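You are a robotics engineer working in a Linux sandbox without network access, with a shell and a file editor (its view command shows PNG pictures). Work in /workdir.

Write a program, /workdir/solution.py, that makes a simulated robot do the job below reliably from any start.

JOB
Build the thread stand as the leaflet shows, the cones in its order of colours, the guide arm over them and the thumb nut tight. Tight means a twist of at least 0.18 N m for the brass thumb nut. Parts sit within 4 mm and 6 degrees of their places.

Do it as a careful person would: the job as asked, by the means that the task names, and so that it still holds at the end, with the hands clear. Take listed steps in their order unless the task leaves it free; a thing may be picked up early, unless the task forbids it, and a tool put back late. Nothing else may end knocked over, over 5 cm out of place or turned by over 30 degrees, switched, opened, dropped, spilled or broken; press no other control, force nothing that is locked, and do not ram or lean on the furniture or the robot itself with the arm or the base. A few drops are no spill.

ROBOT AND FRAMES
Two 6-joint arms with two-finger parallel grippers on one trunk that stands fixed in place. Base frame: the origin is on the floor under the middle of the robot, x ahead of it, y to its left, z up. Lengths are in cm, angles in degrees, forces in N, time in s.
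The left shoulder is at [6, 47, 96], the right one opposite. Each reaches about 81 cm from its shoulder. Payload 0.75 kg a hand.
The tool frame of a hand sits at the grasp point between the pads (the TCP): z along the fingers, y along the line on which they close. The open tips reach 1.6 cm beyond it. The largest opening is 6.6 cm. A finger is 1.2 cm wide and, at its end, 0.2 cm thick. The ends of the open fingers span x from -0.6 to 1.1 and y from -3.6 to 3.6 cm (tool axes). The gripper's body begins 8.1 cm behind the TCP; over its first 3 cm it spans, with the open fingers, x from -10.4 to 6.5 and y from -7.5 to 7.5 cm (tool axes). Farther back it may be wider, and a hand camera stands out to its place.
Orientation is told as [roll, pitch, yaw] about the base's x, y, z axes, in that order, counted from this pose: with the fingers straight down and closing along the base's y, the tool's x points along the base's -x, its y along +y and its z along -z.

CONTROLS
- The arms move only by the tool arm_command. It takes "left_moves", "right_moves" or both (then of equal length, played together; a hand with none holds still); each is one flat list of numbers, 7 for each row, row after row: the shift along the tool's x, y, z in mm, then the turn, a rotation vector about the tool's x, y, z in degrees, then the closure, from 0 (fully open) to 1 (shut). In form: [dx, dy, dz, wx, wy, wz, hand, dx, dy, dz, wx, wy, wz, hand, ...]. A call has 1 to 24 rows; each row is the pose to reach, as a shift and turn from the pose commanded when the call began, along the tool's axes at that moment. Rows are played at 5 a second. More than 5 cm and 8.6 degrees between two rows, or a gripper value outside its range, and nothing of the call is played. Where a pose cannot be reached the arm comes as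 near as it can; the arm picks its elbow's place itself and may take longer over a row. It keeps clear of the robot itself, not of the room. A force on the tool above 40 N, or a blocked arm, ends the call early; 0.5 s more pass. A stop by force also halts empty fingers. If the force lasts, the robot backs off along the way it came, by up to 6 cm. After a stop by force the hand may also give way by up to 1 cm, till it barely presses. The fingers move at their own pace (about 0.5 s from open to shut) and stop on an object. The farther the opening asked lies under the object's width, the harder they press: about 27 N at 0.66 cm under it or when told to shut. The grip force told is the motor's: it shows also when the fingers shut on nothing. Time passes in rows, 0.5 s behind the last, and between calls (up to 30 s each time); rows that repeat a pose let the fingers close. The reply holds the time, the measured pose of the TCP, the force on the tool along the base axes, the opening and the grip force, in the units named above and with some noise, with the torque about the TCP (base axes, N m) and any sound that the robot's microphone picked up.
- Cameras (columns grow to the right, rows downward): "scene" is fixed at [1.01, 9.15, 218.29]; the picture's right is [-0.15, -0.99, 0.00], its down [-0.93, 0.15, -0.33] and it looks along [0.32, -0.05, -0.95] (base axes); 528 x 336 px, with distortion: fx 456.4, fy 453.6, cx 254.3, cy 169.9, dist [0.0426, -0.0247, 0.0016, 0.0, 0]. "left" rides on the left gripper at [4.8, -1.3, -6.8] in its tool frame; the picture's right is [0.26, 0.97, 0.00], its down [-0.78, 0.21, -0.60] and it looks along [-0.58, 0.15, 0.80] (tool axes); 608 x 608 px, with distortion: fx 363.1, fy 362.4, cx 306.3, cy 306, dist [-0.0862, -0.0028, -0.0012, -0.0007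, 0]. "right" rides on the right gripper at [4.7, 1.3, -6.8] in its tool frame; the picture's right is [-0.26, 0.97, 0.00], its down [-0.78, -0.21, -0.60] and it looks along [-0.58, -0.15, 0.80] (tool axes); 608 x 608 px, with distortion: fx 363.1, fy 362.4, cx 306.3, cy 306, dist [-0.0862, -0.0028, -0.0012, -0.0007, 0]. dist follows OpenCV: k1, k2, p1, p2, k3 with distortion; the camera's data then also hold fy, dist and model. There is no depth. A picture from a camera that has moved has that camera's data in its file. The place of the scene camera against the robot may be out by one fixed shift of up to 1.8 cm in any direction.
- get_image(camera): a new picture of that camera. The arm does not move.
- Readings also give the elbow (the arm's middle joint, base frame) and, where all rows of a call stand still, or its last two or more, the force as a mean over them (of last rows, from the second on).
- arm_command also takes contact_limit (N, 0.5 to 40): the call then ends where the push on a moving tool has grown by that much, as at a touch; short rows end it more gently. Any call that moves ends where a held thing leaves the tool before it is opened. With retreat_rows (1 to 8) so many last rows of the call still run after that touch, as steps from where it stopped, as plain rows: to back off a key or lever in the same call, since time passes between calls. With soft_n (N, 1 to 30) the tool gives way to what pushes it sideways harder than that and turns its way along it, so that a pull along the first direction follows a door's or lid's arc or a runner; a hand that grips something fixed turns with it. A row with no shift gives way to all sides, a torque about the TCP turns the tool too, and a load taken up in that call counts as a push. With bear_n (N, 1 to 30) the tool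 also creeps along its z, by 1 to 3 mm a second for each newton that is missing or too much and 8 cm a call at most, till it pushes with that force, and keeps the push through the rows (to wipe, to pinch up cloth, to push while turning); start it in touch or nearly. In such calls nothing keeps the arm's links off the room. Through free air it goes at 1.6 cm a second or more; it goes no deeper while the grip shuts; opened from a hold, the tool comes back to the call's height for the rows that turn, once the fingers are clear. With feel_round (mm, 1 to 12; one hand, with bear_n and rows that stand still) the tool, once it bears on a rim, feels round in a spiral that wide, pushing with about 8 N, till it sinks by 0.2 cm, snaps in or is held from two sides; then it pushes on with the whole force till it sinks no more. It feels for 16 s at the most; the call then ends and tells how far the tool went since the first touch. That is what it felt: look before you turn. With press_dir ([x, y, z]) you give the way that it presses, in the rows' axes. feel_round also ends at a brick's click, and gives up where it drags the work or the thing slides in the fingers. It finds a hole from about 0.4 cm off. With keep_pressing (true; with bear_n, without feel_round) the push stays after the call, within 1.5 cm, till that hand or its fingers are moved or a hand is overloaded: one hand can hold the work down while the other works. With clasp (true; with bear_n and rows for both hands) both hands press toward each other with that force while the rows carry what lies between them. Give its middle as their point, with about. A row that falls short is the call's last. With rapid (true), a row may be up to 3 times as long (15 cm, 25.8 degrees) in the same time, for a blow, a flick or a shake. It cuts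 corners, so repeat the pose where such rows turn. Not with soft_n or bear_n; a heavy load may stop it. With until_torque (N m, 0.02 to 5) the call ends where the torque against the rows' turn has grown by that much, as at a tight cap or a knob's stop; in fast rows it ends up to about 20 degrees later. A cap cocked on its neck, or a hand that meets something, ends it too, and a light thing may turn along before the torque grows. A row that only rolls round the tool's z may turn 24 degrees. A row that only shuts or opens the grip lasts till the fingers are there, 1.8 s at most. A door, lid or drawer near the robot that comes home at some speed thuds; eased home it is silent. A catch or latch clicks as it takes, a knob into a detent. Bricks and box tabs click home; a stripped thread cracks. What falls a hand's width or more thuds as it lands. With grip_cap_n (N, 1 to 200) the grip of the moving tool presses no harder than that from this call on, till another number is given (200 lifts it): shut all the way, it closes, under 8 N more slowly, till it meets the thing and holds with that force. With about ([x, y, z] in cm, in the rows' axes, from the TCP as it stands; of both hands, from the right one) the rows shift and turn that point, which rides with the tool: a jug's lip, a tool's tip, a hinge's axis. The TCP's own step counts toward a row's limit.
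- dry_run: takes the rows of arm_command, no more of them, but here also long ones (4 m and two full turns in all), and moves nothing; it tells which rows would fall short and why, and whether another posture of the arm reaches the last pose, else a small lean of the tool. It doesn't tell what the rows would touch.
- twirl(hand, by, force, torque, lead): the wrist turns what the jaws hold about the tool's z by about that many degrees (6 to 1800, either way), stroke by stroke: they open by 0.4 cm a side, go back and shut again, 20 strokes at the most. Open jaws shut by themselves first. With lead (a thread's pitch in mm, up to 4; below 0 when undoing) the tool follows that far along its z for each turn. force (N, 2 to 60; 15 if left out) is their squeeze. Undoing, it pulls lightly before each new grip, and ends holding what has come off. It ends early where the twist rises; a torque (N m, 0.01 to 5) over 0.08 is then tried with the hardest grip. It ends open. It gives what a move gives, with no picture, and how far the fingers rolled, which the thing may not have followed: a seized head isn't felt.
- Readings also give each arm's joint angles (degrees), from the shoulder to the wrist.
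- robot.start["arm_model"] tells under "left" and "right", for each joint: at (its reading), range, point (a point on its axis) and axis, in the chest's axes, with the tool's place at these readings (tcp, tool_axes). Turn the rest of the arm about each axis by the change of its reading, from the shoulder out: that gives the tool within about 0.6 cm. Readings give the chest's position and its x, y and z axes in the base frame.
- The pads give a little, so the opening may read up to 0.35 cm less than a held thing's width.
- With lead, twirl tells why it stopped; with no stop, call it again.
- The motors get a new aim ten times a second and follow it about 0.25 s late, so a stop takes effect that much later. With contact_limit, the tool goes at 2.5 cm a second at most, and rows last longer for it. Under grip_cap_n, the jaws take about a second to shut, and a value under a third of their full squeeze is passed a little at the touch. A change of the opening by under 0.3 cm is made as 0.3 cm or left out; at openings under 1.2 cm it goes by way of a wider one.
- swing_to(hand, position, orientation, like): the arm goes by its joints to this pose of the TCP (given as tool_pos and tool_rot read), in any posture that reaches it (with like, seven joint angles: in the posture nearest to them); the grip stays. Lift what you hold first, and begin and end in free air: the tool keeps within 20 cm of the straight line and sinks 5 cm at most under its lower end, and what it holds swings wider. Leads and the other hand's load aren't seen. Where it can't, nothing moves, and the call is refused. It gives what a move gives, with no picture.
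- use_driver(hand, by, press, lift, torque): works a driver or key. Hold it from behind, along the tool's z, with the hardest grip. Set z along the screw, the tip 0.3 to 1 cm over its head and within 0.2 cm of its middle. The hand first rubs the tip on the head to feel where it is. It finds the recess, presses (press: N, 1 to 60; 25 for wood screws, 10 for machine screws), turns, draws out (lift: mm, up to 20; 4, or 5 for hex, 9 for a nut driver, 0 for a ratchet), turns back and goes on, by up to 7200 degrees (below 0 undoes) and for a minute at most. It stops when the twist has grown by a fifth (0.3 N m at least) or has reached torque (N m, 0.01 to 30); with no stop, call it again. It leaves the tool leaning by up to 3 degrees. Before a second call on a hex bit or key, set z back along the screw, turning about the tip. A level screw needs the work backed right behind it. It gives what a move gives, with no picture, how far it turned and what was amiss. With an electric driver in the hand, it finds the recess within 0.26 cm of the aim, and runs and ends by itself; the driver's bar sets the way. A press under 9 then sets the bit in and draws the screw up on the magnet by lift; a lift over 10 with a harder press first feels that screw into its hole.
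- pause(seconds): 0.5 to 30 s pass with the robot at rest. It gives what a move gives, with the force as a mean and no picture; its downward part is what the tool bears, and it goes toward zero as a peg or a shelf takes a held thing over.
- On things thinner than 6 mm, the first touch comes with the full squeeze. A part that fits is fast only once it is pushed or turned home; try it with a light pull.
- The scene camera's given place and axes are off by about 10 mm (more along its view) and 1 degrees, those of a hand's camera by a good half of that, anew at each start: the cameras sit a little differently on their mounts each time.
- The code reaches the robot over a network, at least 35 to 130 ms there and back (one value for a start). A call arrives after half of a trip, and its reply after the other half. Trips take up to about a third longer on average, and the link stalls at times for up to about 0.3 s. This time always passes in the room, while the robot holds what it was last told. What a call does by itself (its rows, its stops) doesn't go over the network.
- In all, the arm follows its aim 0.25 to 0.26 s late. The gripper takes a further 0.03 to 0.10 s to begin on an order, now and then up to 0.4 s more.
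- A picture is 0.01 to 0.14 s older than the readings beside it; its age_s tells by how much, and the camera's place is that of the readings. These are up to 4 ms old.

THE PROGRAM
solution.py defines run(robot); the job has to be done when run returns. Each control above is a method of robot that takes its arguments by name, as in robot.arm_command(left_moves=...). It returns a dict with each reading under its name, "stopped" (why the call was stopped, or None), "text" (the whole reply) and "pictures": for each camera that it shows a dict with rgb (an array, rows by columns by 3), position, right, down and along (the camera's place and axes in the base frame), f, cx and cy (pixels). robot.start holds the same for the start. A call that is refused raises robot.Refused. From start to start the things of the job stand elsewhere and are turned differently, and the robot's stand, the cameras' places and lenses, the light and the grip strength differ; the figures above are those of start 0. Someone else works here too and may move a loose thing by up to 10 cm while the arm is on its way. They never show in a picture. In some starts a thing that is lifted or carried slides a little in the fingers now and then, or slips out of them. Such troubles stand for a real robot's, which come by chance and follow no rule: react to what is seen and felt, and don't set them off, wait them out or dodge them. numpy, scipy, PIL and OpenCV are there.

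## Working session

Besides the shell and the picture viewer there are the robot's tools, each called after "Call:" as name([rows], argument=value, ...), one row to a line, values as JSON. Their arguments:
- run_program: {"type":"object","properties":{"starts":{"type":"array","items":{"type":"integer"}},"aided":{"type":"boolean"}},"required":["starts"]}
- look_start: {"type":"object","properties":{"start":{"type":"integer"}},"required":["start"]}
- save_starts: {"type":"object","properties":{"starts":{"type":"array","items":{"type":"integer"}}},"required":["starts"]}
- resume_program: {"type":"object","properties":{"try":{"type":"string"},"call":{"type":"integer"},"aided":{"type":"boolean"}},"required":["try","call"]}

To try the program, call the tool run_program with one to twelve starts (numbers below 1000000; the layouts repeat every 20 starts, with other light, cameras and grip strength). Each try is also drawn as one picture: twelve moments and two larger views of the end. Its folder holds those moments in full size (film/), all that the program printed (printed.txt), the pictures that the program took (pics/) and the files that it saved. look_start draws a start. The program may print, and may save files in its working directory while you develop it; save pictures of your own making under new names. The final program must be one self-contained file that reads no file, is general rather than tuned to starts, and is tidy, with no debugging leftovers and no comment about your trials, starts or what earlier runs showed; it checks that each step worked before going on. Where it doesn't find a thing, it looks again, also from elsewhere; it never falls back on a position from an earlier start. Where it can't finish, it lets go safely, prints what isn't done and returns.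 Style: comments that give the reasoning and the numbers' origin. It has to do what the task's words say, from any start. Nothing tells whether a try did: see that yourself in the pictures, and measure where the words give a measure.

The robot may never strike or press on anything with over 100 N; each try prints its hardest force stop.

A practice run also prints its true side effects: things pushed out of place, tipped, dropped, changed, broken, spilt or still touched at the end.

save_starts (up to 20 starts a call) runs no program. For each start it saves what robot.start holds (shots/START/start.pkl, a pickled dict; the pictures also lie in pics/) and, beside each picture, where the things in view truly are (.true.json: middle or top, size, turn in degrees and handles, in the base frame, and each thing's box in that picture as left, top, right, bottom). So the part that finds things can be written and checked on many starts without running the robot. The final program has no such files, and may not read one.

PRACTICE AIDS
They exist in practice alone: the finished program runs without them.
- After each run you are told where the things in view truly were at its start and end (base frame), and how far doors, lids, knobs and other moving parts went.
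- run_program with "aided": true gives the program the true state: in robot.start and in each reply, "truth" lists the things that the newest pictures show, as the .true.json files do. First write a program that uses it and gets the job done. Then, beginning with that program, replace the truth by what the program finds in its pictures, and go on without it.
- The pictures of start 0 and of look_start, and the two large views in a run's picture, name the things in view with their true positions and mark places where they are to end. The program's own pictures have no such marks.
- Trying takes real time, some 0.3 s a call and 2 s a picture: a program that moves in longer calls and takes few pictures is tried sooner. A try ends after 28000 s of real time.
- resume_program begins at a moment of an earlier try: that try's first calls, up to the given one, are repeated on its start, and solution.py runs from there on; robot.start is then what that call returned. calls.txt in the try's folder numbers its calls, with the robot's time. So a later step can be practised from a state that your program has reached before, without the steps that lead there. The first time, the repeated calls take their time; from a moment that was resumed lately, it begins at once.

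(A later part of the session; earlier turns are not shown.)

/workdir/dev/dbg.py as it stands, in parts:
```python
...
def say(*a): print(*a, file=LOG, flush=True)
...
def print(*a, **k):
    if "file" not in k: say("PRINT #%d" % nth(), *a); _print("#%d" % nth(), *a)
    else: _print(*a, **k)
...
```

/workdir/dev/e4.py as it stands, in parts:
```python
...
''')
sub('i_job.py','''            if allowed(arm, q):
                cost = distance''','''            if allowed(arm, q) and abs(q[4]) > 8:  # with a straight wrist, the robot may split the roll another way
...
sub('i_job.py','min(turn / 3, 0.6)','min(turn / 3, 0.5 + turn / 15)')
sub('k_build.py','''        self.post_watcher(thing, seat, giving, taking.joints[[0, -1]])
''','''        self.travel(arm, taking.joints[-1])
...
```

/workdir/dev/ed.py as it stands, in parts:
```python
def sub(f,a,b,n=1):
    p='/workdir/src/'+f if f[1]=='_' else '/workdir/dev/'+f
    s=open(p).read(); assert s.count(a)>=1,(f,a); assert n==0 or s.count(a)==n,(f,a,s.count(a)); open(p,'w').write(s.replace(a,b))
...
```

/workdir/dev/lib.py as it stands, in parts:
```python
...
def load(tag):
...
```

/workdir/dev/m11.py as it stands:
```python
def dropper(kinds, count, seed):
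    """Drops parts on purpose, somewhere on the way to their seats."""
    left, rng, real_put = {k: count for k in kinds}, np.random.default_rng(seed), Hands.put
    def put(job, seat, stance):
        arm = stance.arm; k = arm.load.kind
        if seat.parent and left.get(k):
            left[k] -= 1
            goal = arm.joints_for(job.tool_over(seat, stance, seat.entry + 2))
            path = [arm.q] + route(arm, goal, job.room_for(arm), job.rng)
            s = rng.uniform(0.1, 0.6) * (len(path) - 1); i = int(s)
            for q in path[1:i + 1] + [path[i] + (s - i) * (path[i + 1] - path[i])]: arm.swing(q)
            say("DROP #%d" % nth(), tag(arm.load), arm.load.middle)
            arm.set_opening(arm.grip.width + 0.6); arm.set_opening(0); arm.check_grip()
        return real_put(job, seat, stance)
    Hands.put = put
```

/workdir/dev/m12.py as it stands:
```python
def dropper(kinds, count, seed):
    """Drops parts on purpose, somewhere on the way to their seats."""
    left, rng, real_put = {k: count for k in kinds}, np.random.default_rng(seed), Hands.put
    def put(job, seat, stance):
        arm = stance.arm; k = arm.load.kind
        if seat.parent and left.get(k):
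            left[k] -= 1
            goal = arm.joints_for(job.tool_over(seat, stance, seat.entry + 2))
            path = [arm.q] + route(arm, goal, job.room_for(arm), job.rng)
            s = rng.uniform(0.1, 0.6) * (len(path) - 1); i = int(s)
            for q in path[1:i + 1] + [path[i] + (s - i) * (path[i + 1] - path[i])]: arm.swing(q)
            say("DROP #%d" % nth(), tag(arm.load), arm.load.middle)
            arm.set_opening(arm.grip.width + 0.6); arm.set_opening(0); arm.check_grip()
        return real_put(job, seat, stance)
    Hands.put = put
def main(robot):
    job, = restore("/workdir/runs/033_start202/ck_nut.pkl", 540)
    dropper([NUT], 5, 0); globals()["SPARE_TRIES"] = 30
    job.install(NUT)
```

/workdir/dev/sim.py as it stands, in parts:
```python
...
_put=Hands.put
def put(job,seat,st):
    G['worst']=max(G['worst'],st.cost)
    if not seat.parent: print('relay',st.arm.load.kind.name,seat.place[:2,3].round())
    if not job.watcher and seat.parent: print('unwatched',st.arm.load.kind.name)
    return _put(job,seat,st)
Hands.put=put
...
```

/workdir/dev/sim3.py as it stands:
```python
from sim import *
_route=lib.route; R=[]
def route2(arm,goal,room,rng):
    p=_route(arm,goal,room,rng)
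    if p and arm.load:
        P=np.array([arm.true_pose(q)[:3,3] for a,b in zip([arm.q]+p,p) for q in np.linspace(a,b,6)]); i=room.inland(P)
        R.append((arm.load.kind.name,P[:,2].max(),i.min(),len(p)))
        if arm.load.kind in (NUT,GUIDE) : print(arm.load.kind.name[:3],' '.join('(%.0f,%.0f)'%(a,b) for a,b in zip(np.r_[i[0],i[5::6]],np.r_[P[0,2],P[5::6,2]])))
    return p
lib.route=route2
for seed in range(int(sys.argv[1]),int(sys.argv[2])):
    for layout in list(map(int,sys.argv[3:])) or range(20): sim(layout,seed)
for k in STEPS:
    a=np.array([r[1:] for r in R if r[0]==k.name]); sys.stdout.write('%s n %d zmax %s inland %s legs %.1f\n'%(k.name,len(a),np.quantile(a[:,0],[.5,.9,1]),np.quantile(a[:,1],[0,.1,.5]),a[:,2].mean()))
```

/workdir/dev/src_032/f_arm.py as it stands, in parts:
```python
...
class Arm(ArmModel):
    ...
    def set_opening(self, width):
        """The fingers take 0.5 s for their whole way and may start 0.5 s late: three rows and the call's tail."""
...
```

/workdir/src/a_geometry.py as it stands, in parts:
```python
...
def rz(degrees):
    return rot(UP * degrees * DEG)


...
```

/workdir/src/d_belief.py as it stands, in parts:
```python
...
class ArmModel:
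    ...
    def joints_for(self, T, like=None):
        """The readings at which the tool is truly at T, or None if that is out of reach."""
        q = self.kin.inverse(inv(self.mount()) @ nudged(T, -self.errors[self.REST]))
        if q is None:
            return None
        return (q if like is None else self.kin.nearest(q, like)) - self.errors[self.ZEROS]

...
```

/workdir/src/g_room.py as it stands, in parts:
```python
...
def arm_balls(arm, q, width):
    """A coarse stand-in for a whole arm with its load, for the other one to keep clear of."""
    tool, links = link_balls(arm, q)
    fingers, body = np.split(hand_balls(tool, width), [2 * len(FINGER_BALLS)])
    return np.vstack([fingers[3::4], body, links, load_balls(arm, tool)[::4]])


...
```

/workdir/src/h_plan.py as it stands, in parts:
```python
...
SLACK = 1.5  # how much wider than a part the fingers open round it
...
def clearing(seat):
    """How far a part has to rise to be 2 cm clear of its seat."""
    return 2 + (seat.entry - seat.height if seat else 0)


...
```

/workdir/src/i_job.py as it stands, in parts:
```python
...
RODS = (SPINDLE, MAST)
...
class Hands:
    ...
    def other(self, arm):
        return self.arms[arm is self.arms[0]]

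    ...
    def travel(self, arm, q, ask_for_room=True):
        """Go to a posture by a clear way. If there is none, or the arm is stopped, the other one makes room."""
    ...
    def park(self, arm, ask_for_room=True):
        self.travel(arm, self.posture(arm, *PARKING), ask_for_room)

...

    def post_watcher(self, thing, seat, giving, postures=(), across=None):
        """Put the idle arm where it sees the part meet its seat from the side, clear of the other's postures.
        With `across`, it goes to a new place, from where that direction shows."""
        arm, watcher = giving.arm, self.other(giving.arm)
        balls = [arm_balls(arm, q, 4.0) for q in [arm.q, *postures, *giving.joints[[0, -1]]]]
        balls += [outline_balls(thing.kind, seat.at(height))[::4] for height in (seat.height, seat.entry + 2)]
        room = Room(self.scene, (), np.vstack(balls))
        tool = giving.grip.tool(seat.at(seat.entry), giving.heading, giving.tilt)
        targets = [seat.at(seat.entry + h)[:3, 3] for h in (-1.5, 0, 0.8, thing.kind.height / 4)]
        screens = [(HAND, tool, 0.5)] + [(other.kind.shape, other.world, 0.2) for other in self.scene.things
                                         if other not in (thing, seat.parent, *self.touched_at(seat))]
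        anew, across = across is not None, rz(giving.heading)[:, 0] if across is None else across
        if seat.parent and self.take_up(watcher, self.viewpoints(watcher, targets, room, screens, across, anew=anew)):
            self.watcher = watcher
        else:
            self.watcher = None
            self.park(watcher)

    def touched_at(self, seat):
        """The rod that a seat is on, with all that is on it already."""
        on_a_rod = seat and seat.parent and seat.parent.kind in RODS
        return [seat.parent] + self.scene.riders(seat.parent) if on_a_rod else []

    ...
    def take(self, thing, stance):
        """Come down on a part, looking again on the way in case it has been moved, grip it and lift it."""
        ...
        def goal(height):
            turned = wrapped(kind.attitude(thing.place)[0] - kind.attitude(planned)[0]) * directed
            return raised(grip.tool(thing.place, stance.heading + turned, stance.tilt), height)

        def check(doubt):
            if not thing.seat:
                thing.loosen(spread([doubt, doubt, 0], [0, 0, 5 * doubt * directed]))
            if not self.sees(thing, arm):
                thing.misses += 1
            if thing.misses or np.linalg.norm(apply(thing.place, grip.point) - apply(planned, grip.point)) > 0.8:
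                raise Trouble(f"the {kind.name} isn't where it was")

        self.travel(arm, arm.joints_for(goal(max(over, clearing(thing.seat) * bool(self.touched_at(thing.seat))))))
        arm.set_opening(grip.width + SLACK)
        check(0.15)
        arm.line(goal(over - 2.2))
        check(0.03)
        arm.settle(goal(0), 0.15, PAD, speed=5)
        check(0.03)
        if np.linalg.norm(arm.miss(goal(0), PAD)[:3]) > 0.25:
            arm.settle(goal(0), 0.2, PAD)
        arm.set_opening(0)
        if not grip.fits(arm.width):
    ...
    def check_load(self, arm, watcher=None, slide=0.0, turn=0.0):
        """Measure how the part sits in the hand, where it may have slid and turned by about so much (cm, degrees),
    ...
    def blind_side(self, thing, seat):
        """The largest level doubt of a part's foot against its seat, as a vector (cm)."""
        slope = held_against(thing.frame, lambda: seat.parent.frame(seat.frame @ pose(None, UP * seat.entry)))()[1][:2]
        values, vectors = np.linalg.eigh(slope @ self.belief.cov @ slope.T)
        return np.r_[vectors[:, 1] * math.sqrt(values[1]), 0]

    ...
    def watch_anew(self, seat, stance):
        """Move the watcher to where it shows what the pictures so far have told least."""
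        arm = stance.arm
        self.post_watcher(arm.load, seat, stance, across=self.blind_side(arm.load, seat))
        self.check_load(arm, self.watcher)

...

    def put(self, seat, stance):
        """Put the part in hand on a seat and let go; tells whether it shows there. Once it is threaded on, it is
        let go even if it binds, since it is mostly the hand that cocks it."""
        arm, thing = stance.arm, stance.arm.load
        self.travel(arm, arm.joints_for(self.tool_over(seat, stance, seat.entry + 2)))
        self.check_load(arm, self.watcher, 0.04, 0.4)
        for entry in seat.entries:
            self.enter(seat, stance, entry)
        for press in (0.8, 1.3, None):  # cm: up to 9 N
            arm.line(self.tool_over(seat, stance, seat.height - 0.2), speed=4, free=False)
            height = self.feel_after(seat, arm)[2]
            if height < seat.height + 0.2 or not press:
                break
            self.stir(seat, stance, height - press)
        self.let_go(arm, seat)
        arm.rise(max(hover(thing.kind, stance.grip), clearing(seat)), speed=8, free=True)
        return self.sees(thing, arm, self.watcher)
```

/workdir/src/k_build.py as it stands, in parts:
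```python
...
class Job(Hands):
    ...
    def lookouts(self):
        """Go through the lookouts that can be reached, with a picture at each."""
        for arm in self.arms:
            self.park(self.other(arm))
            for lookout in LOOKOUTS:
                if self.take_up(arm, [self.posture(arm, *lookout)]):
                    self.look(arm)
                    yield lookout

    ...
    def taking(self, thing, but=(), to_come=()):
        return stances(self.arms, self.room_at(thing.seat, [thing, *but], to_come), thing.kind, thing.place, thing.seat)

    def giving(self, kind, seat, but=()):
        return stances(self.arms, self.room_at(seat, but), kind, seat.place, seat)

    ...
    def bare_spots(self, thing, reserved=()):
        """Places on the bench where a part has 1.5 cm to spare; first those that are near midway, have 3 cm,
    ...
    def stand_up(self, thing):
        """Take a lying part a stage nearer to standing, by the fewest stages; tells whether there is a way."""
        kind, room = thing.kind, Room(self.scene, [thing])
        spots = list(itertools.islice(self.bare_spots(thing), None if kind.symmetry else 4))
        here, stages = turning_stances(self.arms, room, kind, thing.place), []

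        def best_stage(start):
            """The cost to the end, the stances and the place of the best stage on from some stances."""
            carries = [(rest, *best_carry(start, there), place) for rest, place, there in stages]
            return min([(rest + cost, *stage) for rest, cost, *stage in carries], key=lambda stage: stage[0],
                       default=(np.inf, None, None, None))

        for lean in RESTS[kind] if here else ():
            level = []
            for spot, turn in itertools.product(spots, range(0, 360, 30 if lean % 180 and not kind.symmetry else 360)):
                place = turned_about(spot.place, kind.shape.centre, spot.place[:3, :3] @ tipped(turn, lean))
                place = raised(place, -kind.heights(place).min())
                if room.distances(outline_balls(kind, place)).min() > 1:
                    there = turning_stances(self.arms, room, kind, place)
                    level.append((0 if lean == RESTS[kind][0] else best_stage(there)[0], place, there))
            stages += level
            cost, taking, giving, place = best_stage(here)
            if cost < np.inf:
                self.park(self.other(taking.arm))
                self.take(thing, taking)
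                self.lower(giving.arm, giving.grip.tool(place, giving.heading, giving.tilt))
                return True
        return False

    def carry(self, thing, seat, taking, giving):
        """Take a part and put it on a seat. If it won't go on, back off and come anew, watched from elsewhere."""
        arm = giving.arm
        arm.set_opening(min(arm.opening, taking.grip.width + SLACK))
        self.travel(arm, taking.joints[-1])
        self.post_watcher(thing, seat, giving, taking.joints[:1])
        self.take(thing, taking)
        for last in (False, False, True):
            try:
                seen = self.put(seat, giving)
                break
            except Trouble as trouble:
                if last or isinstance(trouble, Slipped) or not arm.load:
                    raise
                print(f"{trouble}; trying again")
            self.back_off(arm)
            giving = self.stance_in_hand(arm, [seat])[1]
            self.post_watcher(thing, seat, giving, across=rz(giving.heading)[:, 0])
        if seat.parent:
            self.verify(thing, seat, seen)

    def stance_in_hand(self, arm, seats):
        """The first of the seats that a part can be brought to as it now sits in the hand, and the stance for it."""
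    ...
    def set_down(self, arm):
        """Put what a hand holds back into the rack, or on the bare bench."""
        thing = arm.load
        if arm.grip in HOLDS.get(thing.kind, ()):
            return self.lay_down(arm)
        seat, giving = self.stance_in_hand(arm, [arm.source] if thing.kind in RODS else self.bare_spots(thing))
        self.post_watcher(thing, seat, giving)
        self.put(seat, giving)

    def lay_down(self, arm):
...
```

```bash
cd /workdir/dev; mkdir -p src_038 && cp ../src/*.py src_038/; cat > /tmp/e.py <<'EOF'
from ed import *
sub('i_job.py','''    def post_watcher(self, thing, seat, giving, postures=(), across=None):
        """Put the idle arm where it sees the part meet its seat from the side, clear of the other's postures.
        With `across`, it goes to a new place, from where that direction shows."""
        arm, watcher = giving.arm, self.other(giving.arm)
        balls = [arm_balls(arm, q, 4.0) for q in [arm.q, *postures, *giving.joints[[0, -1]]]]
''','''    def post_watcher(self, seat, giving, across=None):
        """Put the idle arm where it sees the part meet its seat from the side, clear of the other's postures.
        With `across`, it goes to a new place, from where that direction shows."""
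        arm, watcher, thing = giving.arm, self.other(giving.arm), giving.arm.load
        balls = [arm_balls(arm, q, 4.0) for q in [arm.q, *giving.joints[[0, -1]]]]
''')
sub('i_job.py','''        self.post_watcher(arm.load, seat, stance, across=self.blind_side(arm.load, seat))
''','''        self.post_watcher(seat, stance, self.blind_side(arm.load, seat))
''')
sub('i_job.py','''    def put(self, seat, stance):
''','''    def put(self, seat, stance, across=None):
''')
sub('i_job.py','''seat.entry + 2)))
        self.check_load(arm, self.watcher, 0.04, 0.4)
''','''seat.entry + 2)))
        self.post_watcher(seat, stance, across)
        self.check_load(arm, self.watcher, 0.04, 0.4)
''')
sub('k_build.py','''        arm = giving.arm
        arm.set_opening(min(arm.opening, taking.grip.width + SLACK))
        self.travel(arm, taking.joints[-1])
        self.post_watcher(thing, seat, giving, taking.joints[:1])
        self.take(thing, taking)
        for last in (False, False, True):
            try:
                seen = self.put(seat, giving)
''','''        arm, across = giving.arm, None
        self.take(thing, taking)
        for last in (False, False, True):
            try:
                seen = self.put(seat, giving, across)
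''')
sub('k_build.py','''            self.post_watcher(thing, seat, giving, across=rz(giving.heading)[:, 0])
''','''            across = rz(giving.heading)[:, 0]
''')
sub('k_build.py','''        seat, giving = self.stance_in_hand(arm, [arm.source] if thing.kind in RODS else self.bare_spots(thing))
        self.post_watcher(thing, seat, giving)
        self.put(seat, giving)
''','''        self.put(*self.stance_in_hand(arm, [arm.source] if thing.kind in RODS else self.bare_spots(thing)))
''')
sub('k_build.py','''                self.park(self.other(taking.arm))
                self.take(thing, taking)
''','''                self.take(thing, taking)
''')
sub('i_job.py','''        self.travel(arm, arm.joints_for(goal(max(over, clearing(thing.seat) * bool(self.touched_at(thing.seat))))))
        arm.set_opening(grip.width + SLACK)
''','''        self.park(self.other(arm))
        arm.set_opening(min(arm.opening, grip.width + SLACK))
        self.travel(arm, arm.joints_for(goal(max(over, clearing(thing.seat) * bool(self.touched_at(thing.seat))))))
        arm.set_opening(grip.width + SLACK)
''')
EOF
./py /tmp/e.py; grep -n "post_watcher\|\.take(" ../src/*.py dbg.py m11.py; cat ../src/j_nut.py
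```

```text
../src/i_job.py:131:    def post_watcher(self, seat, giving, across=None):
../src/i_job.py:263:        self.post_watcher(seat, stance, self.blind_side(arm.load, seat))
../src/i_job.py:334:        self.post_watcher(seat, stance, across)
../src/k_build.py:188:                self.take(thing, taking)
../src/k_build.py:196:        self.take(thing, taking)
# ---------------------------------------------------------------------------------------------
# Screwing the thumb nut down
# ---------------------------------------------------------------------------------------------

TIGHT = 0.18  # N m, as the job says


class Spanner:
    """The nut is too far out for an upright hand, so a tilted one swings round the stud in strokes.

    The pads limit the twist. They slip on the nut at about 0.01 N m for each newton of grip, which is
    enough for the job and too little to harm an M6 thread."""
    # With the pads' middle under 0.95 cm up the nut, the finger tips drag the guide arm along; over 1.8 cm they
    # miss the knurls.
    GRIP, HOME = Grip((0, 0, 1.33), 2.74), MAST_SHOULDER + HUB_TOP
    FIRM = 0.12  # N m; twice what it takes to turn the nut while it runs free
    ASKEW = 3.0  # degrees; with the mast's lean, that takes the guide arm's middle 3 mm from its place

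    def __init__(self, hands, nut):
        """Choose the arm for a wide swing with little tilt, and mark the headings at which the twist is read."""
        self.hands, self.nut, self.guide, room = hands, nut, hands.scene.one(GUIDE), hands.room_at(nut.seat)
        options = [(sweep(arm, room, self.GRIP, nut.seat.at(self.HOME), tilt), arm, tilt)
                   for arm in hands.arms for tilt in TILTS]
        options = [(headings, arm, tilt) for headings, arm, tilt in options if len(headings) > 4
                   and stance(arm, room, self.GRIP, nut.place, np.median(headings), tilt, hover(NUT, self.GRIP))]
        if not options:
            raise Trouble("neither hand can turn the thumb nut")
        headings, self.arm, self.tilt = max(options, key=lambda option: np.ptp(option[0]) - 2.2 * option[2])
        # The twist rises and falls with the knurls every 30 degrees, so it takes four readings 14 degrees apart.
        self.marks = np.linspace(headings[0], headings[-1], max(round(np.ptp(headings) / 14), 4) + 1)
        self.middle, self.gap = np.mean(headings), 0.0

    def at(self, heading, shift=(0, 0, 0)):
        return pose(None, shift) @ self.GRIP.tool(self.nut.place, heading, self.tilt)

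    @property
    def heading(self):
        return bearing(self.arm.tool[:3, 2] - self.arm.tool[:3, 0])

    def turn_to(self, heading, shift=(0, 0, 0)):
        """Swing round the stud; gives the twist about it that is read at the end (N m)."""
        arm, turn = self.arm, wrapped(heading - self.heading)
        headings = self.heading + np.linspace(0, turn, math.floor(abs(turn) / 7.5) + 2)[1:]
        reply = arm.follow([self.at(heading, shift) for heading in headings], free=arm.opening > 0)
        lever = (arm.tool[:3, 3] - self.nut.place[:3, 3]) / 100
        return reply[arm.side + "_torque"][2] + np.cross(lever, reply[arm.side + "_wrist_force"])[2]

    def look(self):
        """See how far the nut still is over the guide arm's hub, and how the guide arm is turned."""
        self.hands.scene.jostle(self.nut.seat.parent)
        self.guide.loosen(spread(0, [0, 0, 2]))
        for doubt in (0.03, 0.3):
            self.nut.loosen(spread([0, 0, doubt], 0))
            if self.hands.sees(self.nut, self.arm):
                self.gap = self.hands.offset(self.nut, self.nut.seat)[0][2] - self.HOME
                return
        raise Trouble("the thumb nut doesn't show on the stud")

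    def grip_at(self, mark):
        """A stretched arm overdoes small corrections, so a miss is made good by a new swing with another aim."""
        arm, trim = self.arm, np.zeros(3)
        for _ in range(5):
            self.turn_to(mark, trim)
            self.look()
            miss = arm.miss(self.at(mark), PAD)[:3]
            if np.abs(miss).max() < 0.33:
                arm.set_opening(0)
                if abs(arm.miss(self.at(mark), PAD)[2]) < 0.45 and self.GRIP.fits(arm.width):
                    return
                self.let_go()
            trim += 0.7 * miss
            self.turn_to(mark + math.copysign(22, self.middle - mark), trim)
        raise Trouble("the fingers don't get a fair grip on the thumb nut")

    def let_go(self):
        self.arm.set_opening(self.GRIP.width + SLACK)

    def idle_stroke(self):
        """What the joints' own friction reads as at the marks."""
        self.turn_to(self.marks[0])
        return [self.turn_to(mark) for mark in self.marks[1:]]

    def turn_gripping(self, heading):
        """Turn with the nut between the pads; gives the twist, or None if the nut has walked out between them.
        While it is high on the stud, a push of 2 N makes the thread take hold."""
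        width = self.arm.width
        try:
            twist = self.turn_to(heading, -0.25 * UP * (self.gap > 0.35))
        except Trouble:
            if self.arm.width > width - 0.15:
                raise
        return twist if self.arm.width > width - 0.15 else None

    def stroke(self, first, idle):
        """Grip at a mark and turn till the swing ends, the nut stands or it is lost.
        Gives the last four twists if they are firm, else none."""
        twists, firm = [], False
        self.grip_at(self.marks[first])
        for mark, friction in zip(self.marks[first + 1:], idle[first:]):
            twist = self.turn_gripping(mark)
            if twist is None:
                break
            twists.append(twist - friction)
            firm = np.mean(twists[-4:]) > self.FIRM
            if firm and len(twists) > 3:
                self.turn_gripping(self.heading + 2.5)  # takes the mast back to the middle of its play
                break
        if not firm:
            self.nut.place = raised(self.nut.place, -THREAD * (self.marks[first] - mark) / 360 * (self.gap > 0))
        self.let_go()
        return twists[-4:] * int(firm)

    def straighten(self):
        """If the guide arm has been clamped askew, slacken the nut until its own weight squares it on the
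        mast again; tells whether that was needed."""
        for strokes in range(5):
            self.look()
            if abs(self.hands.skew(self.guide)) < self.ASKEW or self.gap > 0.3:
                break
            self.grip_at(self.marks[-1])
            self.turn_to(self.marks[0])
            self.let_go()
        return strokes > 0

    def screw_down(self):
        """Gives the twist that the nut has withstood on the guide arm."""
        hands, arm = self.hands, self.arm
        hands.part, arm.grip = self.nut, self.GRIP
        hands.park(hands.other(arm))
        hands.travel(arm, arm.joints_for(self.at(self.middle, UP * hover(NUT, self.GRIP))))
        self.let_go()
        self.look()
        arm.settle(self.at(self.middle), 0.2, PAD, speed=5)
        idle = np.median([self.idle_stroke() for _ in range(3)], 0)
        twists, twist, slackenings = [], 0.0, 0  # the twists of the latest strokes, as long as each was firm
        for _ in range(round(1.5 * (self.nut.seat.height - self.HOME) / THREAD * 360 / np.ptp(self.marks)) + 20):
            latest = self.stroke((len(self.marks) - 5) // 2 * bool(twists), idle)
            twists = twists + latest if latest else []
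            if twists and slackenings < 3 and self.straighten():
                twists, slackenings = [], slackenings + 1
            # The thread keeps the highest twist that it has had. A single reading may be 0.04 N m off, so a fifth
            # of them have to vouch for it.
            twist = np.quantile(twists, 0.8) if len(twists) > 15 and self.gap < 0.3 else 0.0
            if twist > TIGHT + 0.04 or len(twists) > 31:
                break
        self.turn_to(self.middle)
        arm.rise(hover(NUT, self.GRIP))
        return twist
```

```bash
cd /workdir; cat src/f_arm.py; cat dev/dbg.py
```

```text
# ---------------------------------------------------------------------------------------------
# Moving an arm. The joints are soft and stick, so commands are worked out joint by joint.
# ---------------------------------------------------------------------------------------------

class Trouble(Exception):
    """A step didn't go as planned; whoever catches it looks again and starts that step anew."""


class Slipped(Trouble):
    """The part is no longer in the hand."""


class Refusal(Trouble):
    """The robot wouldn't take a call, and nothing has moved."""


OPEN = 6.6  # the largest opening


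class Arm(ArmModel):
    def __init__(self, job, side):
        super().__init__(job.belief, job.robot.start, side)
        self.job = job
        self.load, self.load_width = None, 0.0  # the part in hand, and the opening at which it was gripped
        self.grip, self.source = None, None  # how that part was taken, and from which seat
        self.views = 0  # how often the hand's camera has seen that part sit as it does
        self.eyes = []  # the places to which its camera has been sent
        self.bias = np.zeros((2, 6))  # what this arm's friction adds to band(), going down and going up
        self.way = np.zeros(6)  # the direction in which each joint last moved
        self.command, self.synced, self.closure = self.q + self.band(self.q, self.way), False, 0.0

    def band(self, q, way):
        """How far the command has to lead each joint (degrees) to move it `way`: gravity's sag and friction,
        as fitted to the readings of free moves. The shoulder's band alone is over 2 cm wide at the tool."""
        lever = self.kin.levers(q)
        sag = np.array([0, -0.07, -0.12, 0, -0.05, 0]) - np.array([0, 1.19, 0.36, 5.5, 2.5, 0]) * lever
        friction = np.array([0.15, 0.55 + 0.58 * abs(lever[1]), 0.42, 0.22, 0.25, 0.25])
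        return sag + way * friction + self.bias[(way > 0).astype(int), np.arange(6)] * np.abs(way)

    def learn(self, before, free):
        """After a free move, what the joints that moved lag their command by is their band. That doesn't hold
        for a straight wrist or a stretched arm, which the robot may set otherwise than was meant."""
        moved = (np.abs(self.q - before) > 0.15) & (np.sign(self.q - before) == self.way)
        miss = np.where(moved, self.command - self.q - self.band(self.q, self.way), 0)
        if not self.synced:
            self.command = self.command - miss
        elif free and abs(self.q[4]) > 8 and self.q[2] > 33 and np.abs(miss).max() < 1:
            self.bias[(self.way > 0).astype(int), np.arange(6)] += 0.4 * miss

    def steps(self, start, end, shift, turn):
        """Joint commands from one to another, so close that the tool goes at most so far (cm, degrees) between them."""
        twist = twist_between(self.kin.forward(start), self.kin.forward(end))
        count = max(np.linalg.norm(twist[:3]) / shift, np.linalg.norm(twist[3:]) / (turn * DEG),
                    np.abs(end - start).max() / (2.5 * turn))
        return list(np.linspace(start, end, math.floor(count) + 2)[1:])

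    def play(self, commands):
        """Run through joint commands, a row each (more where one would be too long), and give the reply."""
        commands = [step for a, b in zip([self.command] + commands, commands) for step in self.steps(a, b, 4.2, 7.8)]
        for first in range(0, len(commands), 24):
            start, rows = self.kin.forward(self.command), []
            for command in commands[first:first + 24]:
                step = inv(start) @ self.kin.forward(command)
                rows += [*step[:3, 3] * 10, *rotvec(step[:3, :3]) / DEG, self.closure]
            reply = self.job.call("arm_command", **{self.side + "_moves": [float(v) for v in rows]})
            self.command = command
            if reply["stopped"]:
                self.stopped(reply)
        return reply

    def stopped(self, reply):
        """A call that ends early leaves the command near where the tool is; the next swing sets it anew."""
        self.command, self.synced = self.q + self.band(self.q, self.way), False
        self.check_grip()
        raise Trouble(f"the {self.side} arm was stopped: {reply['stopped']}")

    @property
    def has_lost_load(self):
        return self.load and self.width < self.load_width - min(0.6 * self.load_width, 0.8)

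    def check_grip(self):
        if self.has_lost_load:
            raise Slipped(f"the {self.load.kind.name} slipped out of the {self.side} hand")

    def joints_along(self, A, B, like, splits=2):
        """The joints at pose B, led up to by those on the way from A where a joint has far to go."""
        q = self.joints_for(B, like)
        if q is not None and np.abs(q - like).max() < 14:
            return [q]
        if q is None or not splits:
            raise Trouble(f"the {self.side} arm can't follow the path")
        half = nudged(A, twist_between(A, B) / 2)
        first = self.joints_along(A, half, like, splits - 1)
        return first + self.joints_along(half, B, first[-1], splits - 1)

    def follow(self, poses, free=True):
        """Lead the tool through true poses, one a row. A joint that has to turn round first gets a row in
        which only its command crosses the band, so that all joints start together and the path is straight."""
        before, path = self.q, [self.q]
        for A, B in zip([self.tool] + poses, poses):
            path += self.joints_along(A, B, path[-1])
        path, commands, command, way = np.array(path), [], self.command.copy(), self.way.copy()
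        anchor = path[0].copy()  # where each joint is held by friction
        for k in range(1, len(path)):
            ahead = path[min(k + 2, len(path) - 1)] - anchor
            moving = np.abs(ahead) > 0.025
            turned = moving & (np.sign(ahead) != way)
            way = np.where(moving, np.sign(ahead), way)
            if turned[1]:
                commands.append(np.where(moving, anchor + self.band(anchor, 0.9 * way), command))
            command = np.where(moving, path[k] + self.band(path[k], way), command)
            anchor = np.where(moving, way * np.maximum(way * path[k], way * anchor), anchor)
            commands.append(command)
        self.way = way
        reply = self.play(commands + commands[-1:])
        self.learn(before, free)
        return reply

    def line(self, goal, speed=8.0, free=True):
        """Go straight to a true pose at `speed` cm a second."""
        start = self.tool
        twist = twist_between(start, goal)
        rows = math.ceil(max(np.linalg.norm(twist[:3]) / (speed / 5), np.linalg.norm(twist[3:]) / (4 * DEG), 1))
        return self.follow([nudged(start, twist * k / rows) for k in range(1, rows + 1)], free)

    def rise(self, height, speed=5.0, free=False):
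        """Go straight up. An arm that is too stretched for it tips the hand, which brings the wrist nearer."""
        for tip in (0, 2, 5, 9, 14):
            goal = raised(self.tool @ pose(None, PAD) @ pose(rot([0, -tip * DEG, 0])) @ pose(None, -PAD), height)
            if allowed(self, self.joints_for(goal)):
                return self.line(goal, speed, free=free)

    def miss(self, goal, point=(0, 0, 0)):
        """The twist that still parts the tool from a goal, told at a point of the tool's frame."""
        at = pose(None, point)
        return twist_between(self.tool @ at, goal @ at)

    def sparing(self, goal, point):
        """The goal or, where the shoulder would have to turn round for a small step, the nearest pose without it.
        Crossing the shoulder's band shakes the other joints, and the wrist can put the point in place as well."""
        weights = np.array([1, 1, 0.4, 5, 5, 5])  # a degree of lean counts like 0.09 cm
        slope, miss = carried(self.kin.jacobian(self.q), self.tool[:3, :3] @ point), self.miss(goal, point)
        if not -0.6 < np.linalg.solve(slope, miss)[1] * self.way[1] < 0:
            return goal
        slope[:, 1] = 0
        step = np.linalg.lstsq(slope * weights[:, None], miss * weights, rcond=None)[0]
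        return self.true_pose(self.q + step) if np.linalg.norm((miss - slope @ step) * weights) < 0.08 else goal

    def settle(self, goal, within=0.1, point=(0, 0, 0), speed=8.0, tries=4):
        """Go to a pose, and correct by the readings. Height counts less: it is the loosest and matters least.
        Where a correction gains little, friction is higher than reckoned, and the next one aims beyond the goal."""
        aim, last = goal, np.inf
        for _ in range(tries):
            self.line(self.sparing(aim, point), speed)
            miss = np.linalg.norm(self.miss(goal, point) * [1, 1, 0.4, 8, 8, 8])
            if miss < within:
                return
            if 0.7 * last < miss < 0.6:
                aim = nudged(aim, 0.7 * self.miss(goal))
            last = miss

    def swing_command(self, q, start):
        way = np.where(np.abs(q - start) > 0.05, np.sign(q - start), self.way)
        return q + self.band(q, way), way

    def swing(self, q, splits=3):
        """Go by the joints. A swing that the robot refuses as a whole is asked for in halves."""
        before = self.q
        command, way = self.swing_command(q, before)
        if self.synced and min(before[2], q[2]) < 42 and min(before[4], q[4]) > 10:
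            # A stretched arm reads its own friction and inertia as a great force, so it goes slowly, in rows.
            self.way = way
            self.play(self.steps(self.command, command, 2.4, 6) + [command])
            return self.learn(before, False)
        T = self.kin.forward(command)
        try:
            reply = self.job.call("swing_to", hand=self.side, position=T[:3, 3].tolist(),
                                  orientation=to_rpy(T[:3, :3]).tolist(), like=np.insert(command, 2, 0).tolist())
        except Refusal:
            if not splits:
                raise
            self.swing((before + q) / 2, splits - 1)
            return self.swing(q, splits - 1)
        self.command, self.way, self.synced = command, way, True
        if reply["stopped"]:
            self.stopped(reply)
        self.learn(before, False)

    @property
    def opening(self):
        return OPEN * (1 - self.closure)

    def set_opening(self, width):
        """The fingers take 0.5 s for their whole way and may start 0.5 s late: three rows and the call's tail."""
        closure = float(np.clip(1 - width / OPEN, 0, 1))
        if abs(closure - self.closure) > 0.01:
            self.closure = closure
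            self.play([self.command] * 3)


import pickle, time, traceback, os
np.set_printoptions(precision=2, suppress=True, linewidth=200)
LOG = open("dbg.txt", "w")
def say(*a): print(*a, file=LOG, flush=True)
class Rec:
    def __init__(self, robot):
        self._r = robot; self.start = robot.start; self.Refused = robot.Refused; self.pics = 0
        self.log = [("start", {}, self._strip(robot.start))]
    def _strip(self, r):
        r = dict(r)
        if r.get("pictures"): r["pictures"] = {c: {k: v for k, v in p.items() if k != "rgb"} for c, p in r["pictures"].items()}
        return r
    def __getattr__(self, name):
        f = getattr(self._r, name)
        def call(**kw):
            try: r = f(**kw)
            except self.Refused as e:
                self.log.append((name, kw, {"refused": str(e)})); say("REFUSED", name, e); raise
            self.log.append((name, kw, self._strip(r)))
            if r.get("stopped"): say("STOPPED", r["stopped"])
            snd = [l for l in r.get("text", "").splitlines() if "sound" in l.lower() or "heard" in l.lower()]
            if snd: say("SOUND", snd)
            return r
        return call
REC = [None]
BASE_CALL = [0]
def nth(): return sum("refused" not in l[2] for l in REC[0].log) - 1 + BASE_CALL[0]
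def wrap(cls, name, before=None, after=None):
    f = getattr(cls, name)
    def g(self, *a, **k):
        if before: before(self, *a, **k)
        try: r = f(self, *a, **k)
        except Trouble as e:
            if not getattr(e, "told", 0): e.told = 1; say("TROUBLE in", name, nth(), type(e).__name__, e)
            raise
        if after: after(self, r, *a, **k)
        return r
    setattr(cls, name, g)
def tag(t): return t if isinstance(t, str) else t.kind.name[:4] + str(t.slot.start // 6 - 8)
def dbg_overlay(shot):
    im = shot.view.rgb.astype(np.uint8)
    for t, f in shot.fits.items():
        if not hasattr(f, "edges"): continue
        ok = t in shot.seen or t == "fingers"
        for p, s in list(zip(f.edges.motion(f.place)[0], f.edges.support))[::2]:
            cv2.circle(im, tuple(np.round(p * 8).astype(int)), 5, ((0, 255, 0) if s > .4 else (255, 0, 0)) if ok else (0, 120, 255), -1, cv2.LINE_AA, 3)
    return np.ascontiguousarray(im[::-1, ::-1, ::-1])
SHOTS, LAST = [0], []
def after_take_in(sc, r, shot):
    LAST[:] = LAST[-1:] + [(shot, SHOTS[0] + 1)]
    SHOTS[0] += 1; cv2.imwrite("o%03d.jpg" % SHOTS[0], dbg_overlay(shot), [cv2.IMWRITE_JPEG_QUALITY, 88])
    if not shot.arm.load and not any(a.load for a in sc.arms) or shot.missed: say("    o%d %s" % (SHOTS[0], shot.arm.side[0]), " ".join("%s%s %.2f/%.2f/%.0f/%.1f" % ("+" if t in shot.seen else "-", tag(t), f.support, f.contrast, f.blur, getattr(f, "surprise", 9))
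        for t, f in shot.fits.items() if t != "fingers" and f.in_view and t in sc.things and (t.holder or t in shot.missed or (t in shot.seen and f.surprise > 3.5))))
wrap(Scene, "take_in", after=after_take_in)
def state(arm):
    r = [l[2] for l in REC[0].log[-4:] if "clock" in l[2] and arm.side + "_width" in l[2]]
    r = r[-1] if r else None
    return "" if r is None else "t%.0f F%s M%s w%.2f g%.0f" % (r["clock"], r[arm.side + "_wrist_force"], r[arm.side + "_torque"], r[arm.side + "_width"], r[arm.side + "_grasp_force"])
def after_line(arm, r, goal, *a, **k):
    m = arm.miss(goal, arm.load.place[:3, 3] if arm.load else PAD); say("   #%d line %s z%.1f miss" % (nth(), arm.side[0], goal[2, 3]), m[:3], m[3:] / DEG, state(arm))
wrap(Arm, "line", after=after_line)
wrap(Arm, "swing", after=lambda arm, r, q, *a: say("   #%d swing %s" % (nth(), arm.side[0]), np.round(q), "miss", arm.q - q))
wrap(Arm, "set_opening", after=lambda arm, r, w, **k: say("   #%d open %s %.1f" % (nth(), arm.side[0], w), state(arm)))
def after_check(job, r, arm, *a, **k):
    t = arm.load; ax = t.place[:3, 2]
    for sh, n in LAST[-2:]:
        if t in sh.fits: cv2.imwrite("o%03d.jpg" % n, dbg_overlay(sh), [cv2.IMWRITE_JPEG_QUALITY, 88])
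    say("   held #%d" % nth(), " ".join("o%d%s%s%.2f/%.0f/%.1f" % (n, sh.arm.side[0], "+" if t in sh.seen else "-", sh.fits[t].support, getattr(sh.fits[t], "blur", 0), sh.fits[t].surprise) for sh, n in LAST[-2:] if t in sh.fits), apply(t.place, arm.grip.point), "pitch %.1f roll %.1f" % (math.degrees(math.atan2(-ax[0], -ax[2])), math.degrees(math.asin(ax[1]))), "sd", np.sqrt(np.diag(job.belief.cov)[t.slot][:3]))
wrap(Hands, "check_load", after=after_check)
wrap(Hands, "offset", after=lambda job, r, t, s: say("   offset", r[0], "lean %.1f" % r[1], "yaw %.1f" % wrapped(bearing((inv(s.at(0)) @ t.world)[:3, 0]), t.kind.symmetry or 1e-9), "entry %.2f height %.2f" % (s.entry, s.height)))
wrap(Hands, "take", before=lambda job, t, s, *a, **k: say("TAKE #%d" % nth(), tag(t), t.place[:3, 3], s.arm.side, "tilt", s.tilt, "heading %.0f" % s.heading, "grip", s.grip.point, "cost %.1f" % s.cost, "cpu %.0f" % time.process_time()))
wrap(Hands, "put", before=lambda job, seat, s, *a, **k: say("PUT #%d" % nth(), seat.place[:3, 3], "heading %.0f" % s.heading, "cost %.1f" % s.cost, "watcher", bool(job.watcher)))
wrap(Scene, "grant_jump", after=lambda sc, r, shots, t, j: r and say("JUMP #%d" % nth(), tag(t)))
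wrap(Hands, "watch_anew", before=lambda job, seat, s: say("ANEW #%d" % nth(), job.blind_side(s.arm.load, seat)), after=lambda job, r, seat, s: say("   now", job.blind_side(s.arm.load, seat), bool(job.watcher)))
wrap(Hands, "line_up", before=lambda job, seat, s, h, aside: say("  LINEUP #%d" % nth(), aside))
for _n in ("enter", "travel"): wrap(Hands, _n)
def _ck(job, kind): job.call("pause", seconds=0.5); checkpoint(kind.name.split()[-1], job); say("HUES", job.scene.leaflet_hues, [unit(c.hue + 1e-9) for c in job.scene.all(CONE)]) if kind is SPINDLE else None
wrap(Job, "install", before=_ck)
def _tg(job): job.call("pause", seconds=0.5); checkpoint("tighten", job)
wrap(Job, "tighten", before=_tg)
_build = Job.build
def _b(job):
    try: _build(job)
    except Trouble: raise
    except Exception as e:
        say("CRASH", repr(e), " < ".join("%s:%d" % (f.name, f.lineno) for f in traceback.extract_tb(e.__traceback__)[::-1] if f.name != "g")); raise
Job.build = _b
wrap(Job, "lose", before=lambda job, t: say("LOSE", tag(t), t.world[:3, 3]))
wrap(Job, "best_relay", after=lambda job, r, t, *a, **k: say("RELAY", tag(t), t.place[:3, 3], "%.1f" % r[0], r[1] and r[1].place[:3, 3]))
wrap(Thing, "move_to", before=lambda t, p, *a: None if t.holder else say("MOVED", tag(t), t.place[:3, 3], p[:3, 3]))
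TW = []
wrap(Spanner, "turn_to", after=lambda sp, r, *a: TW.append(r))
def _true_nut():
    for n, k, r in REC[0].log[::-1]:
        t = [t for t in r.get("truth") or [] if "nut" in t["name"]]
        g = [t["yaw"] + 90 for t in r.get("truth") or [] if "guide" in t["name"]]
        if t: return t[0]["yaw"], t[0]["centre"], g
wrap(Spanner, "stroke", after=lambda sp, r, first, idle: say("STROKE #%d" % nth(), first, "firm" if r else "    ", "gap %.2f" % sp.gap, np.array([t - i for t, i in zip(TW, idle[first:])]), "z%.2f" % sp.arm.miss(sp.at(sp.heading), PAD)[2], _true_nut()))
wrap(Spanner, "grip_at", after=lambda sp, r, m: (TW.clear(), say("   gripped #%d" % nth(), sp.arm.miss(sp.at(m), PAD)[:3])))
wrap(Spanner, "look", after=lambda sp, r: say("   look #%d skew %.1f" % (nth(), sp.hands.skew(sp.guide)), _true_nut(), sp.arm.miss(sp.at(sp.heading), PAD)[:3]))
wrap(Spanner, "straighten", after=lambda sp, r: r and say("SLACKENED #%d" % nth()))
wrap(Spanner, "screw_down", before=lambda sp: say("SPANNER", sp.arm.side, sp.tilt, sp.marks))
Thing.unsure = 0
def truth_of(t):
    key = {NUT: "nut", GUIDE: "guide", SLEEVE: "sleeve", CONE: "overlock", DISH: "dish", SPINDLE: "spindle", MAST: "mast"}[t.kind]
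    for n, k, r in REC[0].log[::-1][:6]:
        c = [x for x in r.get("truth") or [] if key in x["name"]]
        if c:
            x = min(c, key=lambda x: np.linalg.norm(np.array(x["centre"]) - UP * 74 - t.middle))
            return "TRUE %s tilt %s yaw %s" % (np.array(x["centre"]) - UP * 74, x.get("tilt"), x.get("yaw"))
wrap(Scene, "review", after=lambda sc, r, shot, t: say("  REVIEW o%d" % (SHOTS[0] + 1), tag(t), "unsure", t.unsure, "seen", t in shot.seen, t.middle, "att %.0f %.0f" % t.kind.attitude(t.place), "sup %.2f con %.2f" % (shot.fits[t].support, shot.fits[t].contrast), truth_of(t)))
wrap(Job, "stand_up", before=lambda job, t: say("STANDUP #%d" % nth(), tag(t), t.middle, "att %.0f %.0f" % t.kind.attitude(t.place), "cpu %.0f" % time.process_time()), after=lambda job, r, t: say("  stood", r))
wrap(Hands, "lower", before=lambda job, arm, tool: say("LOWER #%d" % nth(), tool[:3, 3], "fingers", tool[:3, 2], "lean %.0f" % angle((tool @ arm.load.place)[:3, 2], UP)))
wrap(Hands, "stir", before=lambda job, seat, s, h: say("  STIR #%d %.2f" % (nth(), h)))
real_run = run
def main(robot): real_run(robot)
_print = print
def print(*a, **k):
    if "file" not in k: say("PRINT #%d" % nth(), *a); _print("#%d" % nth(), *a)
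    else: _print(*a, **k)
def run(robot):
    REC[0] = Rec(robot)
    try: main(REC[0])
    except Exception as e:
        tb = " < ".join("%s:%d" % (f.name, f.lineno) for f in traceback.extract_tb(e.__traceback__)[::-1] if f.name != "g")
        say("CRASH", repr(e), tb); print("CRASH", repr(e), tb)
    finally:
        pickle.dump(REC[0].log, open("log.pkl", "wb")); say("END calls", nth(), "pics", SHOTS[0], "cpu %.0f" % time.process_time(), "rss", __import__("resource").getrusage(0).ru_maxrss // 1024)
wrap(Hands, "look", before=lambda job, *a: [sh.view.maps.clear() for sh, n in LAST])
class _P(pickle.Pickler):
    def persistent_id(self, o):
        if isinstance(o, Kind): return ("kind", [k for k, v in globals().items() if v is o and k.isupper()][0])
        if isinstance(o, Grip):
            for k, gs in GRIPS.items():
                if o in gs: return ("grip", self.persistent_id(k)[1], gs.index(o))
        if isinstance(o, Rec): return ("robot",)
        if isinstance(o, type) and o.__module__ == __name__: return ("cls", o.__name__)
class _U(pickle.Unpickler):
    def persistent_load(self, p):
        return REC[0] if p[0] == "robot" else GRIPS[globals()[p[1]]][p[2]] if p[0] == "grip" else globals()[p[1]]
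def checkpoint(name, *objs):
    with open("ck_%s.pkl" % name, "wb") as f: _P(f).dump(objs)
    say("CHECKPOINT", name, "call", nth())
def restore(path, call): BASE_CALL[0] = call; return _U(open(path, "rb")).load()
os.makedirs("snap", exist_ok=True)
SEAT = [None]
def _snap(job, arm, watcher=None, *a, **k):
    if "line" in arm.__dict__: return
    with open("snap/%d.pkl" % nth(), "wb") as f: _P(f).dump((job, arm, watcher, a, k, SEAT[0], SHOTS[0]))
wrap(Hands, "check_load", before=_snap)
wrap(Hands, "put", before=lambda job, seat, *a, **k: SEAT.__setitem__(0, seat))
wrap(Hands, "take", before=lambda job, *a, **k: SEAT.__setitem__(0, None))
```

```bash
cd /workdir/dev; python - <<'EOF'
s=open('sim.py').read()
s=s.replace('''def put(job,seat,st):''','''def put(job,seat,st,*a):''').replace('''    if not job.watcher and seat.parent: print('unwatched',st.arm.load.kind.name)
    return _put(job,seat,st)''','''    k=st.arm.load.kind; r=_put(job,seat,st,*a)
    if not job.watcher and seat.parent: print('unwatched',k.name)
    return r''')
open('sim.py','w').write(s)
for f in ('m11.py','m12.py'):
    s=open(f).read().replace('def put(job, seat, stance):','def put(job, seat, stance, *a):').replace('real_put(job, seat, stance)','real_put(job, seat, stance, *a)'); open(f,'w').write(s)
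s=open('dbg.py').read().replace(''', "watcher", bool(job.watcher)))''','))\nwrap(Hands, "post_watcher", after=lambda job, r, *a, **k: job.watcher or say("UNWATCHED"))'); open('dbg.py','w').write(s)
EOF
(./py sim3.py 0 1 0 2 4 6 8 10 12 14 > /tmp/o1.txt 2>&1 &  ./py sim3.py 0 1 1 3 5 7 9 11 13 16 > /tmp/o2.txt 2>&1; wait); cat /tmp/o1.txt /tmp/o2.txt
```

```text
Still running in the background as job /tmp/bash_jobs.1000/88de22884eca (pid 21883).
```

```bash
sleep 45; cat /tmp/o1.txt /tmp/o2.txt
```

```text
ok   L0 s0 takes 16 worst 2.0 cpu 72 | relay dish [40. -2.]; gui (12,5) (17,27) (20,27); thu (11,5) (11,12) (13,20) (19,28) (26,27)
ok   L2 s0 takes 15 worst 2.3 cpu 64 | gui (14,5) (14,14) (22,31) (22,27); thu (7,5) (15,27) (25,27)
ok   L4 s0 takes 15 worst 1.4 cpu 75 | gui (11,5) (15,27) (21,27); thu (7,5) (11,27) (26,27)
ok   L6 s0 takes 16 worst 1.9 cpu 97 | relay guide arm [38. -4.]; no clear way for the right arm; trying again; gui (40,18) (40,27) (36,42) (3,11) (5,4); gui (2,5) (13,27) (20,27); thu (13,5) (23,29) (25,27)
ok   L8 s0 takes 15 worst 2.0 cpu 77 | gui (10,5) (10,10) (23,25) (19,29) (19,27); thu (9,5) (14,27) (25,27)
ok   L10 s0 takes 15 worst 2.3 cpu 74 | gui (12,5) (12,10) (24,25) (19,29) (19,27); thu (34,5) (34,14) (23,31) (25,27)
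ok   L12 s0 takes 15 worst 2.7 cpu 67 | gui (4,5) (16,32) (20,27); thu (12,5) (14,27) (20,27) (25,27)
ok   L14 s0 takes 15 worst 2.3 cpu 73 | gui (16,5) (18,32) (19,32) (19,27); thu (8,5) (13,27) (25,27)
spindle n 24 zmax [14.94 23.82 24.81] inland [19.05 19.27 19.59] legs 1.4
dish n 25 zmax [15.06 16.28 19.84] inland [ 4.07  5.37 13.17] legs 2.0
sleeve n 24 zmax [15.66 16.42 19.92] inland [2.88 3.7  7.61] legs 2.1
cone n 24 zmax [22.94 27.11 33.35] inland [2.65 4.53 6.3 ] legs 2.4
mast n 8 zmax [29.35 29.85 29.87] inland [24.22 24.3  24.72] legs 1.6
guide arm n 9 zmax [28.55 33.96 41.69] inland [ 2.39  2.96 10.68] legs 2.9
thumb nut n 8 zmax [27.16 29.58 31.08] inland [ 7.01  7.33 10.08] legs 2.5
ok   L1 s0 takes 15 worst 1.4 cpu 73 | gui (15,5) (15,21) (22,27); thu (8,5) (13,27) (25,27)
ok   L3 s0 takes 15 worst 2.9 cpu 66 | gui (12,5) (16,27) (19,27); thu (15,5) (17,27) (25,27)
ok   L5 s0 takes 16 worst 2.0 cpu 80 | relay thumb nut [35. -4.]; thu (26,5) (18,9) (10,4); gui (15,5) (15,16) (19,26) (18,29) (19,27); thu (10,5) (10,21) (25,31) (25,27)
ok   L7 s0 takes 16 worst 1.4 cpu 78 | relay dish [35.  2.]; gui (12,5) (15,27) (19,27); thu (4,5) (17,29) (25,27)
ok   L9 s0 takes 15 worst 1.6 cpu 77 | gui (17,5) (13,7) (16,32) (15,31) (20,27); thu (5,5) (14,29) (25,27)
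ok   L11 s0 takes 15 worst 1.4 cpu 78 | gui (16,5) (12,16) (16,21) (17,29) (22,27); thu (6,5) (14,27) (25,27)
ok   L13 s0 takes 15 worst 2.0 cpu 71 | gui (14,5) (13,12) (18,25) (19,32) (19,27); thu (6,5) (10,27) (25,27)
ok   L16 s0 takes 15 worst 2.2 cpu 76 | gui (16,5) (16,11) (22,30) (17,31) (20,27); thu (9,5) (14,27) (26,27)
spindle n 24 zmax [14.95 24.73 24.78] inland [15.   18.93 19.42] legs 1.5
dish n 25 zmax [15.01 16.85 16.92] inland [ 1.69  5.38 12.78] legs 2.0
sleeve n 24 zmax [15.71 17.54 17.64] inland [2.47 4.11 8.08] legs 2.0
cone n 24 zmax [22.97 26.77 29.36] inland [1.05 3.97 5.74] legs 2.3
mast n 8 zmax [28.44 32.55 38.77] inland [22.39 23.64 24.64] legs 1.9
guide arm n 8 zmax [28.76 31.67 32.  ] inland [11.59 11.65 12.76] legs 3.2
thumb nut n 9 zmax [27.76 29.47 31.09] inland [4.28 4.47 8.33] legs 2.1
```

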